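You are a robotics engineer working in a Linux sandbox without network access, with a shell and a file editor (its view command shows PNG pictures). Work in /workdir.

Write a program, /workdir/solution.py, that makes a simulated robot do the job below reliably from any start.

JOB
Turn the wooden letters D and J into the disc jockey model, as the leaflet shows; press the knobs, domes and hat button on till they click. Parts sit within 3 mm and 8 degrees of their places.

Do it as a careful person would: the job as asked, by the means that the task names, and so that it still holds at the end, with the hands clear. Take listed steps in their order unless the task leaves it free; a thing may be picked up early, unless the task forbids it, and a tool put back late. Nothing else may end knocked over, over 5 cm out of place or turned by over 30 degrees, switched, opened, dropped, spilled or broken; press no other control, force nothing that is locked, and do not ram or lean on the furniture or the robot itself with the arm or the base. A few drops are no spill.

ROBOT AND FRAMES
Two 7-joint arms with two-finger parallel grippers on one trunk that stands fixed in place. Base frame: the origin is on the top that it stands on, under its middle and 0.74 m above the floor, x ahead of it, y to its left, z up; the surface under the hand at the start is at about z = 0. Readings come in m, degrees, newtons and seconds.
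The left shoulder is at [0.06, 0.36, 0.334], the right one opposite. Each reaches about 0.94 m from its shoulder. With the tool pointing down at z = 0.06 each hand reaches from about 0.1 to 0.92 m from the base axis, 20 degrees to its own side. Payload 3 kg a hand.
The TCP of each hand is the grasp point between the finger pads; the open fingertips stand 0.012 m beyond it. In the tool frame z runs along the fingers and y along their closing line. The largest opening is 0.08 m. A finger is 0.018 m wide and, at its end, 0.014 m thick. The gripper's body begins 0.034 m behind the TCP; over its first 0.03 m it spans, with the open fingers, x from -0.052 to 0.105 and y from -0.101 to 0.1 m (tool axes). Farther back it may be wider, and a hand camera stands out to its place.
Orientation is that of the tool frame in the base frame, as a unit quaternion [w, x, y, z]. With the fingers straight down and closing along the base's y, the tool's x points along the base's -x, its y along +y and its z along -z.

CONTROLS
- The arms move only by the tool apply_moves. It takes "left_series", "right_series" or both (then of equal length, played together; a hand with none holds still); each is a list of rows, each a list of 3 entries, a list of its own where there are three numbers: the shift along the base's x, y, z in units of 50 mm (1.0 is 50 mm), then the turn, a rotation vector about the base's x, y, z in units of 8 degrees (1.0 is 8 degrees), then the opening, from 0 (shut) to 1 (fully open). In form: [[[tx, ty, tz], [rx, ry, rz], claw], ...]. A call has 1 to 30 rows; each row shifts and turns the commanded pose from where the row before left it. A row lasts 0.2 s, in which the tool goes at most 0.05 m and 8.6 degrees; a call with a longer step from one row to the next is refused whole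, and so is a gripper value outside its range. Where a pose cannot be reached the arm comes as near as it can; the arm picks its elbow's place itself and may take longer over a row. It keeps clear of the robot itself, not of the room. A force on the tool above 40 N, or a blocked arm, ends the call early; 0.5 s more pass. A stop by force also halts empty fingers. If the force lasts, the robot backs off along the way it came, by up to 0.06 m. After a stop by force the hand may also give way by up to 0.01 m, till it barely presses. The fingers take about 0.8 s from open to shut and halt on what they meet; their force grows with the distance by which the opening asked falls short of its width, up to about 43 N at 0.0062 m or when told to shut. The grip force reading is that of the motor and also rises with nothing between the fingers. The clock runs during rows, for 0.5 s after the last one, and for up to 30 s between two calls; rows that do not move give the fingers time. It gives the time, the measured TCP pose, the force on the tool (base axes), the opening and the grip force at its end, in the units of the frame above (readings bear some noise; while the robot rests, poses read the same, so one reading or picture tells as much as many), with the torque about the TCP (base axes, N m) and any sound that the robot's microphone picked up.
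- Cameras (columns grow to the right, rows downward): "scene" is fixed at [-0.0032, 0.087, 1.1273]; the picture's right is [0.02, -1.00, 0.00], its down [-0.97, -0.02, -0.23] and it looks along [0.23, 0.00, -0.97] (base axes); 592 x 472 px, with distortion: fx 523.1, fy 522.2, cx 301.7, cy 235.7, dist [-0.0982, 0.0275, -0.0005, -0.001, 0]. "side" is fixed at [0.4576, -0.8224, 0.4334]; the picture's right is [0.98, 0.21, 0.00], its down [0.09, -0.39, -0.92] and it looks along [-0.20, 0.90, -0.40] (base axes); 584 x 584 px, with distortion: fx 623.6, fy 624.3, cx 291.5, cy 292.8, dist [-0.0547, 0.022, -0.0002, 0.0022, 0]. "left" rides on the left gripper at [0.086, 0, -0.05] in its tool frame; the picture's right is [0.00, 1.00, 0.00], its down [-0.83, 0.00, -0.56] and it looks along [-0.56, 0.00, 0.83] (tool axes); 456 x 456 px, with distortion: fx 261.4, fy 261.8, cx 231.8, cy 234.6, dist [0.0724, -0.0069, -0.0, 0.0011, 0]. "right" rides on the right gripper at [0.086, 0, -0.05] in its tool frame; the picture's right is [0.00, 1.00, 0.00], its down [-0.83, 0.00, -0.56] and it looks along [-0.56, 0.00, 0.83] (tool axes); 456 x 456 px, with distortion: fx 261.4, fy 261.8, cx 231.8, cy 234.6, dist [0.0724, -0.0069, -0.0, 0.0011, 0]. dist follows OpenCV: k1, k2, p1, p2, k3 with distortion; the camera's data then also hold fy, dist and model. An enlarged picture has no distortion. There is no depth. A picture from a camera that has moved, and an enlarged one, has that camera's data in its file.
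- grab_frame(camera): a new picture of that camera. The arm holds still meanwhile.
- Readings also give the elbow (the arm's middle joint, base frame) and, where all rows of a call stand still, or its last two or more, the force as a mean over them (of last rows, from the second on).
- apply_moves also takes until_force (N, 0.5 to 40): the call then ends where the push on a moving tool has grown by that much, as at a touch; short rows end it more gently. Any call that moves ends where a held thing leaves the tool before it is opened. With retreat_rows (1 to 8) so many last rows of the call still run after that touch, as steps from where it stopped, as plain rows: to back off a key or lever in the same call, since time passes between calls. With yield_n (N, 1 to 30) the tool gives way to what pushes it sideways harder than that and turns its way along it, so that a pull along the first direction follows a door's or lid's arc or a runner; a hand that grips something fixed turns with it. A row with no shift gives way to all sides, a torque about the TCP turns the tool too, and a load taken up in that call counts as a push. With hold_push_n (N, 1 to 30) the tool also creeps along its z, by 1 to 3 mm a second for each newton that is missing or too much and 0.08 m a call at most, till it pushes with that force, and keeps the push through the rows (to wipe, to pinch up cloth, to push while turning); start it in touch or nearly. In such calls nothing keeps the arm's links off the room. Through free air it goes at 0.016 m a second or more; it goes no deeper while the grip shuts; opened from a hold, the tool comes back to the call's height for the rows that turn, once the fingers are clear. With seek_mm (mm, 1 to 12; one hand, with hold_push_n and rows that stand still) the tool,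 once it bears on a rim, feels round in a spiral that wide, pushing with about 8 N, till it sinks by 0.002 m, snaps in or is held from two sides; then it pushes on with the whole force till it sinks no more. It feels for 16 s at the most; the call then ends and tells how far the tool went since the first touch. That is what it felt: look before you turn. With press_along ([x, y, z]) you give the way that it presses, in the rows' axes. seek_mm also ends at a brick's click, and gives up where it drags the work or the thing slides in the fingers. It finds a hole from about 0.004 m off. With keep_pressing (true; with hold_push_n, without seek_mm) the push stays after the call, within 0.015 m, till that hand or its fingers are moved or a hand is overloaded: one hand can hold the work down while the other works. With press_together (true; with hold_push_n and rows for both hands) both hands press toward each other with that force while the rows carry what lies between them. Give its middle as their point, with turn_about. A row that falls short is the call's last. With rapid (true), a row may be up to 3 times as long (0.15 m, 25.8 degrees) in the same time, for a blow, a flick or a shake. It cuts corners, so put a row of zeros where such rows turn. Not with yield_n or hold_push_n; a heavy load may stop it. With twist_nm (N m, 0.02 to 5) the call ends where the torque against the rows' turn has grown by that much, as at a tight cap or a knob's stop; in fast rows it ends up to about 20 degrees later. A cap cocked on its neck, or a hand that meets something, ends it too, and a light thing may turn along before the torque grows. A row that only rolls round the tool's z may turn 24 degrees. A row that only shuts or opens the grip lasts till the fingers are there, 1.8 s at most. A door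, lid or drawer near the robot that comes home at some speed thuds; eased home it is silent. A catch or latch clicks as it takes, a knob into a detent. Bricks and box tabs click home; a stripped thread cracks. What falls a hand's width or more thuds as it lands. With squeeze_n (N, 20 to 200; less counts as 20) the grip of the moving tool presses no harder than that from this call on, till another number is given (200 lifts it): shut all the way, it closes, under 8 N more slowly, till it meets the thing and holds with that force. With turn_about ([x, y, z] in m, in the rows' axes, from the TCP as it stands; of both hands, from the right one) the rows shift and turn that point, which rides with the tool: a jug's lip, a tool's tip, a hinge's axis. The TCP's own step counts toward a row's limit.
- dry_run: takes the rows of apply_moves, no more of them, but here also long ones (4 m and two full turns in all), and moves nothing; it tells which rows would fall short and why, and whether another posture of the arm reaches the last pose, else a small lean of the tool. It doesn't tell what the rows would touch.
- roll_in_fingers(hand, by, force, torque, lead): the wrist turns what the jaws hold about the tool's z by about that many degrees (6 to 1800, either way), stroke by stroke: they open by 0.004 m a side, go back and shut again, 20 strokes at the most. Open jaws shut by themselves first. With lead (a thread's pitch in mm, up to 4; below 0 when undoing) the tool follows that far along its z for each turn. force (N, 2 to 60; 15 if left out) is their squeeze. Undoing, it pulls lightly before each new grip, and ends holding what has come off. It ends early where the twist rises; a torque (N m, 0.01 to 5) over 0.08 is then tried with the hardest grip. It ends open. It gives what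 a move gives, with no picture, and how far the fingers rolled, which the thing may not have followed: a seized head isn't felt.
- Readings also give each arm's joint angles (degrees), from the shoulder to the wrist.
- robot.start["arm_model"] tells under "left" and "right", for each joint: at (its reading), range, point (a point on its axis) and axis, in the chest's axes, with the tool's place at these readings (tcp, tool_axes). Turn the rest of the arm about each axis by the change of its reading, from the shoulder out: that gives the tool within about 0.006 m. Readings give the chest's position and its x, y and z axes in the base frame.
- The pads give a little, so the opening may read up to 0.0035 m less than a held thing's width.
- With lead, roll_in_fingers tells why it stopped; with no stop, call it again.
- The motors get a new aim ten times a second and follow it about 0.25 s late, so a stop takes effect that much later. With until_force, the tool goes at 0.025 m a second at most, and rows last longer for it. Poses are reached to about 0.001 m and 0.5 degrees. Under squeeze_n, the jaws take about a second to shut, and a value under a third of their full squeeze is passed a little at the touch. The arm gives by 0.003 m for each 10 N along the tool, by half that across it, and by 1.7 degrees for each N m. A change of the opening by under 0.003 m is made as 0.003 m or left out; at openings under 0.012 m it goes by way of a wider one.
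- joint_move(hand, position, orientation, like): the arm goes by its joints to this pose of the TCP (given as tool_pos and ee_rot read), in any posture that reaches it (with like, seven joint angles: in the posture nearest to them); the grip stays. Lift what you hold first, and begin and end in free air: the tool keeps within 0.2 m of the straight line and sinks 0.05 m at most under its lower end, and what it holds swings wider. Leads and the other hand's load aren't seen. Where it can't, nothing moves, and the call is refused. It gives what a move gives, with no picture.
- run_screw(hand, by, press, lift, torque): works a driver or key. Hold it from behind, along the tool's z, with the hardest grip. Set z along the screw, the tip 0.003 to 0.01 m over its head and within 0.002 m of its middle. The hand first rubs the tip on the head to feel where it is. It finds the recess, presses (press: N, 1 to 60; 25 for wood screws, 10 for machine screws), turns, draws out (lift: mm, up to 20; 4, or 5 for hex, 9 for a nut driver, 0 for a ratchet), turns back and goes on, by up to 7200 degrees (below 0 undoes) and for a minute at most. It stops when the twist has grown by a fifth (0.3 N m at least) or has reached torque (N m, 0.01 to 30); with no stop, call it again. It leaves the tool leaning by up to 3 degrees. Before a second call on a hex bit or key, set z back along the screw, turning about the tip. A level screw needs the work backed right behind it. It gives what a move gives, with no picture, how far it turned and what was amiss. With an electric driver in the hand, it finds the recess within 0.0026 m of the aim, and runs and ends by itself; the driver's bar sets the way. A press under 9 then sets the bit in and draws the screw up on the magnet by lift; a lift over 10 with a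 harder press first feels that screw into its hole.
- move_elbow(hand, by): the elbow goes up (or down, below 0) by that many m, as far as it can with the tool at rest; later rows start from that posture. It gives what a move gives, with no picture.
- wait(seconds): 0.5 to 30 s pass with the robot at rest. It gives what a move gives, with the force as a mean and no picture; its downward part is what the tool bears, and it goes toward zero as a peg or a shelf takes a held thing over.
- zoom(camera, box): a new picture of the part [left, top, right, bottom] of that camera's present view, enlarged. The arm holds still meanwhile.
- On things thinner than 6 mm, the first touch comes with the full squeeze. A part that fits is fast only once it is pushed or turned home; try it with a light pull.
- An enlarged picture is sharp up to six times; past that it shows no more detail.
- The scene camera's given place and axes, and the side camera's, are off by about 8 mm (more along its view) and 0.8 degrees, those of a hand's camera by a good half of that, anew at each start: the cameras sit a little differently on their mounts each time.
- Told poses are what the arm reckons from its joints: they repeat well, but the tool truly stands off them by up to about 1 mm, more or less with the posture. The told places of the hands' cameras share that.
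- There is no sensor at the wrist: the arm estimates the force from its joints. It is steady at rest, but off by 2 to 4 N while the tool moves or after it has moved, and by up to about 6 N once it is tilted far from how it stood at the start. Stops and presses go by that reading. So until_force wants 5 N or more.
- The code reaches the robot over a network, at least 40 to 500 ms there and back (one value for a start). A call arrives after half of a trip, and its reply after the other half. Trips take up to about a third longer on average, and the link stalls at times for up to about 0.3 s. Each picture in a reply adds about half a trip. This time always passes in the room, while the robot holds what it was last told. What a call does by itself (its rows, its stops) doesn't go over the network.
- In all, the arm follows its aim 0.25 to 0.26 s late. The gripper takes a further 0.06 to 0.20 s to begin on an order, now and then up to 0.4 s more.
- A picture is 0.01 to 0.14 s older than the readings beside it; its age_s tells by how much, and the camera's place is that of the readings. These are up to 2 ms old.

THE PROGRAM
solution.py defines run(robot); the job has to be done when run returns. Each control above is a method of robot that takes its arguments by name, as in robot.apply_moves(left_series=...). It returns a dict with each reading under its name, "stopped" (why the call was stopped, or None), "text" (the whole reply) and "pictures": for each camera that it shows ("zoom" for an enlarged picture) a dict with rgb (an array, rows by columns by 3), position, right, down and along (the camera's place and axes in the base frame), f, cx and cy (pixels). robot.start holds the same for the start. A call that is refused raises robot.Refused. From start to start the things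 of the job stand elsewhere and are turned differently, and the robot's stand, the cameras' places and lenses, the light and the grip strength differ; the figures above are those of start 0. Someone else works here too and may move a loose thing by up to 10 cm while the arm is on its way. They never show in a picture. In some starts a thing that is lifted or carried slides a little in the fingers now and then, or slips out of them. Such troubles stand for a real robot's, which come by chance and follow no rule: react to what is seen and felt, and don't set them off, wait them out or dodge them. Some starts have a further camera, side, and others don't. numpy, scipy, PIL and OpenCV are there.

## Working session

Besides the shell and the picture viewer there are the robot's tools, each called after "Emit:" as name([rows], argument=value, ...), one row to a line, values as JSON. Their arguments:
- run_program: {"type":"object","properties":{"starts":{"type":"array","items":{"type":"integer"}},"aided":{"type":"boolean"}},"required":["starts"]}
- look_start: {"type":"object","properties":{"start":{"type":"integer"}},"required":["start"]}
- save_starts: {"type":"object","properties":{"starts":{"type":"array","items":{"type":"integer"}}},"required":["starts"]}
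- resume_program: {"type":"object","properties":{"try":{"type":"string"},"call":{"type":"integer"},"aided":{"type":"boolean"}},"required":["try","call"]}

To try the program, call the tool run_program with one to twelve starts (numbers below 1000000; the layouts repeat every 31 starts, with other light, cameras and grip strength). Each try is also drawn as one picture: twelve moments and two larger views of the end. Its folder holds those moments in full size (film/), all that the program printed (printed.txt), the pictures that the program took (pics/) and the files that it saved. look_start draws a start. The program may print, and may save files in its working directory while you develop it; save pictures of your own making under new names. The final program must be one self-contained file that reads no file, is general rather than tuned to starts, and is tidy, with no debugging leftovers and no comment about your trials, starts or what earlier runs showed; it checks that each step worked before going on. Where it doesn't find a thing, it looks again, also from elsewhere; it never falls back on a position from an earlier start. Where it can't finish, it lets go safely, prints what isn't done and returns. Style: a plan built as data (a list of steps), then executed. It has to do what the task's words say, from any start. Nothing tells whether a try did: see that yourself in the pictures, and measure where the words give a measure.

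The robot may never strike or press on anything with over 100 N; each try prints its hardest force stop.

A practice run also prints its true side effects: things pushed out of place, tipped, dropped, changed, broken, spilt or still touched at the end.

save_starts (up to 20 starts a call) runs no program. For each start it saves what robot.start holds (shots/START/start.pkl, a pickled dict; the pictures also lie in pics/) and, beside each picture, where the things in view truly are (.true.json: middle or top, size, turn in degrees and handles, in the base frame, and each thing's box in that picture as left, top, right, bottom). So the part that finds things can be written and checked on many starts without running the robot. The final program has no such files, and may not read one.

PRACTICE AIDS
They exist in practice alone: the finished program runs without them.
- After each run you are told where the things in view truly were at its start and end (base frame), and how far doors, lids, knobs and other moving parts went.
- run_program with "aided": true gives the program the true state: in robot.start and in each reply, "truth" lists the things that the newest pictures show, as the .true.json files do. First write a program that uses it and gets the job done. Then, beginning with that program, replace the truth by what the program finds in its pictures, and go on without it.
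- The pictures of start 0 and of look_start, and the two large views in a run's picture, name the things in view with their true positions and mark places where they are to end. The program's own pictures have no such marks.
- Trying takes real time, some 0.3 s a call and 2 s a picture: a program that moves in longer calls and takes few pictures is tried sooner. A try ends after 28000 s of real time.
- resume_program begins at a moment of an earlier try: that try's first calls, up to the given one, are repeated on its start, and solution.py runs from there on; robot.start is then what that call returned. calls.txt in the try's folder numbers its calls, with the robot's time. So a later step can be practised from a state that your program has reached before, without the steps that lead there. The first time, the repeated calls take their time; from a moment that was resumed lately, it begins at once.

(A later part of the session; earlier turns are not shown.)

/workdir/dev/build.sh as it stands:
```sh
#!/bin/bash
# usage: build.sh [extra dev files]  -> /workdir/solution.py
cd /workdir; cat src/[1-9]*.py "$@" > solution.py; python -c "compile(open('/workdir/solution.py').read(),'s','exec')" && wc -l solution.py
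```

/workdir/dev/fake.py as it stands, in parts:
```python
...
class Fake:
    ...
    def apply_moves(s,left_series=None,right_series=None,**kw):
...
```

Emit:
resume_program(try="013_start10", call=177)

```text
start 10: the program ran to its end; ended at 251 s after 5 calls; force stops 0; side effects: none; picture: runs/015_start10/film.png
truly, at the start (base frame, m): model stage middle [0.341, 0.004, 0.015], turned 180.0 degrees; toy speaker middle [0.49, 0.378, 0.039], turned -156.0 degrees; desk leg middle [0.338, 0.495, 0.031], turned -90.0 degrees; toy record middle [0.235, 0.349, 0.011], turned 138.0 degrees; toy speaker middle [0.44, 0.225, 0.041], turned -90.0 degrees; desk leg middle [0.361, 0.372, 0.037], turned -27.0 degrees; toy record middle [0.431, 0.289, 0.011], turned 25.0 degrees; desk top middle [0.305, 0.352, 0.015], turned -90.0 degrees; mixer block middle [0.225, 0.487, 0.011], turned -170.0 degrees; trouser block middle [0.256, 0.134, 0.028], turned -8.0 degrees; shirt block middle [0.248, -0.24, 0.03], turned -94.0 degrees; reaching arm middle [0.27, -0.351, 0.012], turned 114.0 degrees; raised arm middle [0.3, -0.094, 0.018], turned 155.0 degrees; j-shaped head middle [0.138, -0.113, 0.031], turned 58.0 degrees; d-shaped hat middle [0.339, -0.263, 0.031], turned 174.0 degrees; toy headphones middle [0.419, -0.188, 0.017], turned -32.0 degrees
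truly, at the end (base frame, m): model stage middle [0.341, 0.004, 0.015], turned 180.0 degrees; toy speaker middle [0.49, 0.378, 0.039], turned -156.0 degrees; desk leg middle [0.338, 0.495, 0.031], turned -90.0 degrees; toy record middle [0.235, 0.349, 0.011], turned 138.0 degrees; toy speaker middle [0.44, 0.225, 0.041], turned -90.0 degrees; desk leg middle [0.361, 0.372, 0.037], turned -27.0 degrees; toy record middle [0.431, 0.289, 0.011], turned 25.0 degrees; desk top middle [0.305, 0.352, 0.015], turned -90.0 degrees; mixer block middle [0.225, 0.487, 0.011], turned -170.0 degrees; trouser block middle [0.255, 0.135, 0.028], turned -8.0 degrees; shirt block middle [0.248, -0.24, 0.03], turned -94.0 degrees; reaching arm middle [0.27, -0.351, 0.012], turned 114.0 degrees; raised arm middle [0.304, -0.092, 0.019], turned 142.0 degrees; j-shaped head middle [0.138, -0.113, 0.031], turned 58.0 degrees; d-shaped hat middle [0.339, -0.263, 0.031], turned 174.0 degrees; toy headphones middle [0.419, -0.188, 0.017], turned -32.0 degrees
every row is in reach
None 247.4 [0.3407, 0.0239, 0.0374] [-1.2, 0.3, 1.2] [1.7, 58.2, 54.7, 109.9, -43.0, 90.4, 24.2]  0]]
None 248.5 [0.3406, 0.0236, 0.0447] [-0.9, 0.8, 0.9] [1.4, 57.4, 55.3, 110.2, -42.4, 90.8, 24.1]  0]]
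None 249.6 [0.3407, 0.0235, 0.0514] [-0.5, 0.7, 0.2] [1.1, 56.7, 55.8, 110.4, -41.9, 91.2, 23.9]  0]]
None 250.6 [0.3405, 0.0236, 0.0586] [-0.4, 1.1, 0.6] [0.7, 55.8, 56.3, 110.7, -41.3, 91.6, 23.7]  0]]
```

```bash
cd /workdir && cat > dev/e6.py <<'EOF'
def run(robot):
    r=robot.apply_moves(left_series=[[[0,0,0.145],[0,0,0],0.25]]*2);print(r['stopped']);print(r['text'][700:])
EOF
dev/build.sh dev/hooks.py dev/e6.py
```

```text
2154 solution.py
```

Emit:
resume_program(try="013_start10", call=177)

```text
start 10: the program ran to its end; ended at 247 s after 1 calls; force stops 0; side effects: none; picture: runs/016_start10/film.png
truly, at the start (base frame, m): model stage middle [0.341, 0.004, 0.015], turned 180.0 degrees; toy speaker middle [0.49, 0.378, 0.039], turned -156.0 degrees; desk leg middle [0.338, 0.495, 0.031], turned -90.0 degrees; toy record middle [0.235, 0.349, 0.011], turned 138.0 degrees; toy speaker middle [0.44, 0.225, 0.041], turned -90.0 degrees; desk leg middle [0.361, 0.372, 0.037], turned -27.0 degrees; toy record middle [0.431, 0.289, 0.011], turned 25.0 degrees; desk top middle [0.305, 0.352, 0.015], turned -90.0 degrees; mixer block middle [0.225, 0.487, 0.011], turned -170.0 degrees; trouser block middle [0.256, 0.134, 0.028], turned -8.0 degrees; shirt block middle [0.248, -0.24, 0.03], turned -94.0 degrees; reaching arm middle [0.27, -0.351, 0.012], turned 114.0 degrees; raised arm middle [0.3, -0.094, 0.018], turned 155.0 degrees; j-shaped head middle [0.138, -0.113, 0.031], turned 58.0 degrees; d-shaped hat middle [0.339, -0.263, 0.031], turned 174.0 degrees; toy headphones middle [0.419, -0.188, 0.017], turned -32.0 degrees
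truly, at the end (base frame, m): model stage middle [0.341, 0.004, 0.015], turned 180.0 degrees; toy speaker middle [0.49, 0.378, 0.039], turned -156.0 degrees; desk leg middle [0.338, 0.495, 0.031], turned -90.0 degrees; toy record middle [0.235, 0.349, 0.011], turned 138.0 degrees; toy speaker middle [0.44, 0.225, 0.041], turned -90.0 degrees; desk leg middle [0.361, 0.372, 0.037], turned -27.0 degrees; toy record middle [0.431, 0.289, 0.011], turned 25.0 degrees; desk top middle [0.305, 0.352, 0.015], turned -90.0 degrees; mixer block middle [0.225, 0.487, 0.011], turned -170.0 degrees; trouser block middle [0.255, 0.135, 0.028], turned -8.0 degrees; shirt block middle [0.248, -0.24, 0.03], turned -94.0 degrees; reaching arm middle [0.27, -0.351, 0.012], turned 114.0 degrees; raised arm middle [0.304, -0.092, 0.019], turned 142.0 degrees; j-shaped head middle [0.138, -0.113, 0.031], turned 58.0 degrees; d-shaped hat middle [0.339, -0.263, 0.031], turned 174.0 degrees; toy headphones middle [0.419, -0.188, 0.017], turned -32.0 degrees
None
-0.0, 0.0, 0.3342]
chest axes: [[1.0, 0.0, 0.0], [0.0, 1.0, 0.0], [0.0, 0.0, 1.0]]
```

```bash
cd /workdir && cat src/57_hull.py src/58_search.py
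```

```text
# ----------------------------------------------------------------------------
# Finding painted things
# ----------------------------------------------------------------------------

class Sight:
    """A view read for paints, with what is known already screened out."""
    STRIDE = 4

    def __init__(self, view, bodies, corner):
        self.view = view
        columns, rows = (np.arange(0, size, self.STRIDE) + 1.5 for size in view.size)
        rays = view.rays(np.stack(np.meshgrid(columns, rows), -1).reshape(-1, 2))
        cover, colour = np.full(len(rays), np.inf), np.full(len(rays), UNSEEN)
        for body in in_the_way(bodies + view.riders, view.eye, rays):
            depth, _, colours = trace_body(body, view.eye, rays)
            colour = np.where(depth < cover, colours if body.kind.pinches or body.kind.colour == WOOD else BACKDROP, colour)
            cover = np.minimum(cover, depth)
        centres, radii = np.float32(view.balls[:, :3] - view.eye), np.float32(view.balls[:, 3:])
        along = centres @ np.float32(unit(rays)).T
        hit = along > np.sqrt(np.maximum(dot(centres, centres)[:, None] - (radii + 0.012) ** 2, 0))
        arm = np.where(hit, along - radii / 2, np.inf).min(0, initial=np.inf) / norm(rays)
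        colour[arm < cover], cover = BACKDROP, np.minimum(cover, arm)
        ground = corner - view.eye + rays * view.eye[2] / np.minimum(rays[:, 2:], -1e-3)
        colour[np.isinf(cover) & np.any((ground[:, :2] < 0.005) | (ground[:, :2] > TABLE - 0.005), 1)] = BACKDROP
        self.cover = ndimage.minimum_filter(np.float32(cover).reshape(len(rows), -1), 3)
        colour = ndimage.minimum_filter(np.uint8(colour).reshape(len(rows), -1), 3)
        colour = colour.repeat(self.STRIDE, 0).repeat(self.STRIDE, 1)[:view.size[1], :view.size[0]]
        self.labels = view.labels.copy()
        self.labels[(view.labels == colour) & (colour != WOOD)] = UNSEEN
        self.labels[(colour == BACKDROP) & np.isin(view.labels, (WHITE, BLACK))] = BACKDROP

    def labels_at(self, points):
        pixels, depth = self.view.project(points)
        inside = self.view.holds(pixels) & (depth > 0.03)
        x, y = np.round(pixels[inside]).astype(int).T
        labels = np.full(len(points), UNSEEN)
        labels[inside] = np.where(depth[inside] < self.cover[y // self.STRIDE, x // self.STRIDE], self.labels[y, x], UNSEEN)
        return labels


@dataclass(eq=False)
class Blob:
    """A lump of space that shows one paint from every side."""
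    colour: int
    points: np.ndarray
    volume: float

    @property
    def centre(self):
        return self.points.mean(0)

    def may_be(self, kind):
        if self.colour == COLOUR_INDEX.get(kind.label):
            return 0.03 < self.volume / kind.volume < 1
        return kind.colour == self.colour and 0.2 < self.volume / kind.volume < 15


def solid_paints(sights, points):
    """For each point of a box-shaped grid, the paint that the views agree on; wood where they don't."""
    votes = np.zeros((UNSEEN + 1, len(points)), np.uint8)
    ends = box_corners(points[None, [0, -1]])
    for sight in sights:
        pixels, depth = sight.view.project(ends)
        if depth.min() < 0.03 or np.all((pixels.max(0) > 0) & (pixels.min(0) < sight.view.size)):
            alive = np.nonzero(votes[WOOD] < 3)[0]
            votes[sight.labels_at(points[alive]), alive] += 1
    paint, count = votes[:WOOD].argmax(0), votes[:WOOD].max(0)
    against = votes[WOOD] + votes[BACKDROP] * (paint < WHITE)
    return np.uint8(np.where((count >= 2) & (against <= count // 3) & (2 * count >= votes[:WOOD].sum(0)), paint, WOOD))


def find_blobs(sights, low, high, step):
    origin = np.asarray(low) + step / 2
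    paints = np.full(np.ceil((high - origin) / step).astype(int), WOOD, np.uint8)
    for i, j in itertools.product(range(0, paints.shape[0], 40), range(0, paints.shape[1], 40)):
        tile = paints[i:i + 40, j:j + 40]
        tile.flat = solid_paints(sights, origin + step * (np.argwhere(tile == WOOD) + (i, j, 0)))
    blobs = []
    for colour in np.unique(paints[paints != WOOD]):
        lumps = ndimage.label(paints == colour, np.ones((3, 3, 3)))[0]
        for index, box in enumerate(ndimage.find_objects(lumps), 1):
            cells = np.argwhere(lumps[box] == index) + [side.start for side in box]
            blobs.append(Blob(int(colour), origin + step * cells, len(cells) * step ** 3))
    return sorted(blobs, key=lambda blob: -blob.volume)


def spread_out(points, count):
    """Indices of points that lie as far apart as may be."""
    chosen, distance = [0], norm(points - points[0])
    for _ in range(min(count, len(points)) - 1):
        chosen.append(distance.argmax())
        distance = np.minimum(distance, norm(points - points[chosen[-1]]))
    return np.array(chosen)


class Outline:
    """A blob's paint in one view: samples of its border, and for each pixel the way to where the paint may be."""

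    def __init__(self, sight, blob):
        self.view = view = sight.view
        pixels, depth = view.project(blob.points)
        self.scale = view.focal[0] * MM / max(depth.mean(), 0.03)
        self.step = max(1.0, 0.6 * self.scale)
        self.origin = pixels.min(0) - 40 * self.scale
        shape = np.minimum((pixels.max(0) + 40 * self.scale - self.origin) / self.step, 500).astype(int)
        grid = self.origin + self.step * np.stack(np.indices(shape), -1)
        labels = sight.labels_at(view.eye + view.rays(grid.reshape(-1, 2)) * depth.mean()).reshape(shape)
        lumps = ndimage.label(ndimage.binary_opening(labels == blob.colour))[0]
        touched = lumps[self.cells(pixels)]
        own = np.isin(lumps, touched[touched > 0])
        border = grid[own & ~ndimage.binary_erosion(own)]
        self.border = border[spread_out(border, 36)] if len(border) > 12 else None
        self.border_terms = None if self.border is None else np.float32(np.c_[-2 * self.border, np.ones(len(self.border))])
        barred = (labels == WOOD) | ((labels == BACKDROP) & (blob.colour < WHITE))
        nearest = ndimage.distance_transform_edt(barred, return_distances=False, return_indices=True)
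        self.pull = np.moveaxis(nearest - np.indices(shape), 0, -1) * self.step
        self.shape = shape

    def cells(self, pixels):
        return tuple(np.moveaxis(np.round((pixels - self.origin) / self.step).astype(int), -1, 0))

    def misses(self, points):
        """For sets of model points: those that should move in the picture, and by how many pixels."""
        pixels = self.view.project(points)[0]
        outside = self.pull[self.cells(np.clip(pixels[:, :40], self.origin, self.origin + (self.shape - 1) * self.step))]
        nearest = np.argmin(self.border_terms @ np.float32([*np.moveaxis(pixels, -1, 0), dot(pixels, pixels)]).swapaxes(0, 1), -1)
        uncovered = self.border - np.take_along_axis(pixels, nearest[..., None], 1)
        return (np.concatenate([points[:, :40], np.take_along_axis(points, nearest[..., None], 1)], 1),
                np.concatenate([outside, uncovered], 1))


def guess_poses(kind, blob, outlines, count, rng):
    """Unlike poses in which a kind's paint fills the outlines, the likeliest first."""
    points, _, colours = kind.shape.skin
    paint = points[colours == blob.colour]
    paint, hull = paint[spread_out(paint, 120)], points[spread_out(points, 30)]
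    ups = [up for up in itertools.product((0, 1, -1), repeat=3) if 0 < np.abs(up).sum() < 3]
    rots = np.concatenate([turn(2, np.arange(12) * 30 * DEG) @ rot_onto(up, UP) for up in ups])
    places = np.vstack([np.tile(blob.centre, (len(rots), 1)), rng.choice(blob.points, len(rots))])
    rots = np.concatenate([rots, rots])
    poses = frame(rots, places - rots @ paint.mean(0))
    for width, keep in ((12, 432), (8, 300), (6, 200), (4, 150), (3, 120), (3, 100), (2, 80), (2, 80), (2, 80)):
        centres, cloud = carry(poses, paint.mean(0)), carry(poses, paint)
        square = np.diag([1 / (20 * MM)] * 3 + [1 / (25 * DEG)] * 3) ** 2 * 4
        slope, cost = 0, 0
        for outline in outlines:
            moving, offsets = outline.misses(cloud)
            size = norm(offsets) / outline.scale
            jacobian = motion_jacobian(outline.view, moving, unit(offsets), centres[:, None]) / outline.scale
            weighted = np.swapaxes(jacobian, 1, 2) / (width ** 2 + size ** 2)[:, None]
            square, slope = square + weighted @ jacobian, slope + weighted @ size[..., None]
            cost += np.log1p((size / width) ** 2).mean(-1) / len(outlines)
        poses = nudged(poses, 1.3 * np.linalg.solve(square, slope)[..., 0], centres)
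        lowest = carry(poses, hull)[..., 2].min(-1)
        cost += np.log1p((np.minimum(lowest + 2 * MM, 0) / (8 * MM)) ** 2)
        order = np.argsort(cost)[:keep]
        poses, cost = poses[order], cost[order]
    chosen = []
    for pose in poses[cost < cost[0] + 0.35]:
        if not any(alike(kind, pose, other, 4 * MM, 25 * DEG) for other in chosen):
            chosen.append(pose)
    return chosen[:count]


def alike(kind, a, b, distance, angle):
    shift, turned = gap(a @ kind.symmetries, b)
    return norm(carry(a, kind.shape.centre) - carry(b, kind.shape.centre)) < distance and turned.min() < angle


def colour_match(body, sights):
    """How well the pictures show the body's colours where they should, from 0 to 1; its small marks count, too."""
    points, normals, colours = body.shape.skin
    points, normals = carry(body.pose, points), normals @ body.pose[:3, :3].T
    likes, which = [np.zeros(0)], [np.zeros(0, int)]
    for sight in sights:
        rays = points - sight.view.eye
        seen = (dot(unit(rays), normals) < -0.25) & (colours != HOLE) & (sight.labels_at(points) != UNSEEN)
        seen[seen] = trace_body(body, sight.view.eye, rays[seen])[0] > 0.998
        if seen.any():
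            rgb = sight.view.sample(sight.view.project(points[seen])[0][:, None])[:, 0]
            likes.append(likeness(shades(rgb), colours[seen], 1.5))
            which.append(colours[seen])
    likes, which = np.concatenate(likes), np.concatenate(which)
    weights = np.bincount(which)[which] ** -0.5
    return likes @ weights / max(weights.sum(), 1e-6)


@dataclass
class Finding:
    body: Body
    fit: Fit
    colour: float

    @property
    def evidence(self):
        return self.fit.evidence * self.colour


def search(kinds, blob, sights, known, rng):
    """The ways in which any of the kinds may lie in a blob, the best first."""
    outlines = [outline for outline in (Outline(sight, blob) for sight in sights) if outline.border is not None]
    if len(outlines) < 2:
        return []

    def tried(body):
        fit = fit_edges([(sight.view, [body]) for sight in sights], known, spread(4, 12), (4, 2.5, 1.5, 0.8), 100, 0.6)
        return Finding(body.moved(fit.motion), fit, colour_match(body.moved(fit.motion), sights))

    findings = [tried(Body(kind, pose)) for kind in kinds for pose in guess_poses(kind, blob, outlines, 24, rng)]
    for _ in range(3):
        findings.sort(key=lambda finding: -finding.evidence)
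        if findings[0].fit.share < 0.8:
            for body in [finding.body for finding in findings[:4]] * 3:
                motion = rng.normal(0, [1.5 * MM] * 3 + [12 * DEG] * 3)
                findings.append(tried(body.moved(nudged(np.eye(4), motion, blob.centre))))
    return sorted(findings, key=lambda finding: -finding.evidence)


def beyond_doubt(findings):
    """Whether the best finding fits well and has no rival."""
    best = findings[0]
    rivals = [other.evidence for other in findings if other.body.kind is not best.body.kind
              or not alike(best.body.kind, other.body.pose, best.body.pose, 5 * MM, 25 * DEG)]
    return (best.fit.share > 0.75 and best.colour > 0.6 and len(best.fit.support) > 2
            and max(rivals, default=0) < 0.8 * best.evidence)
```

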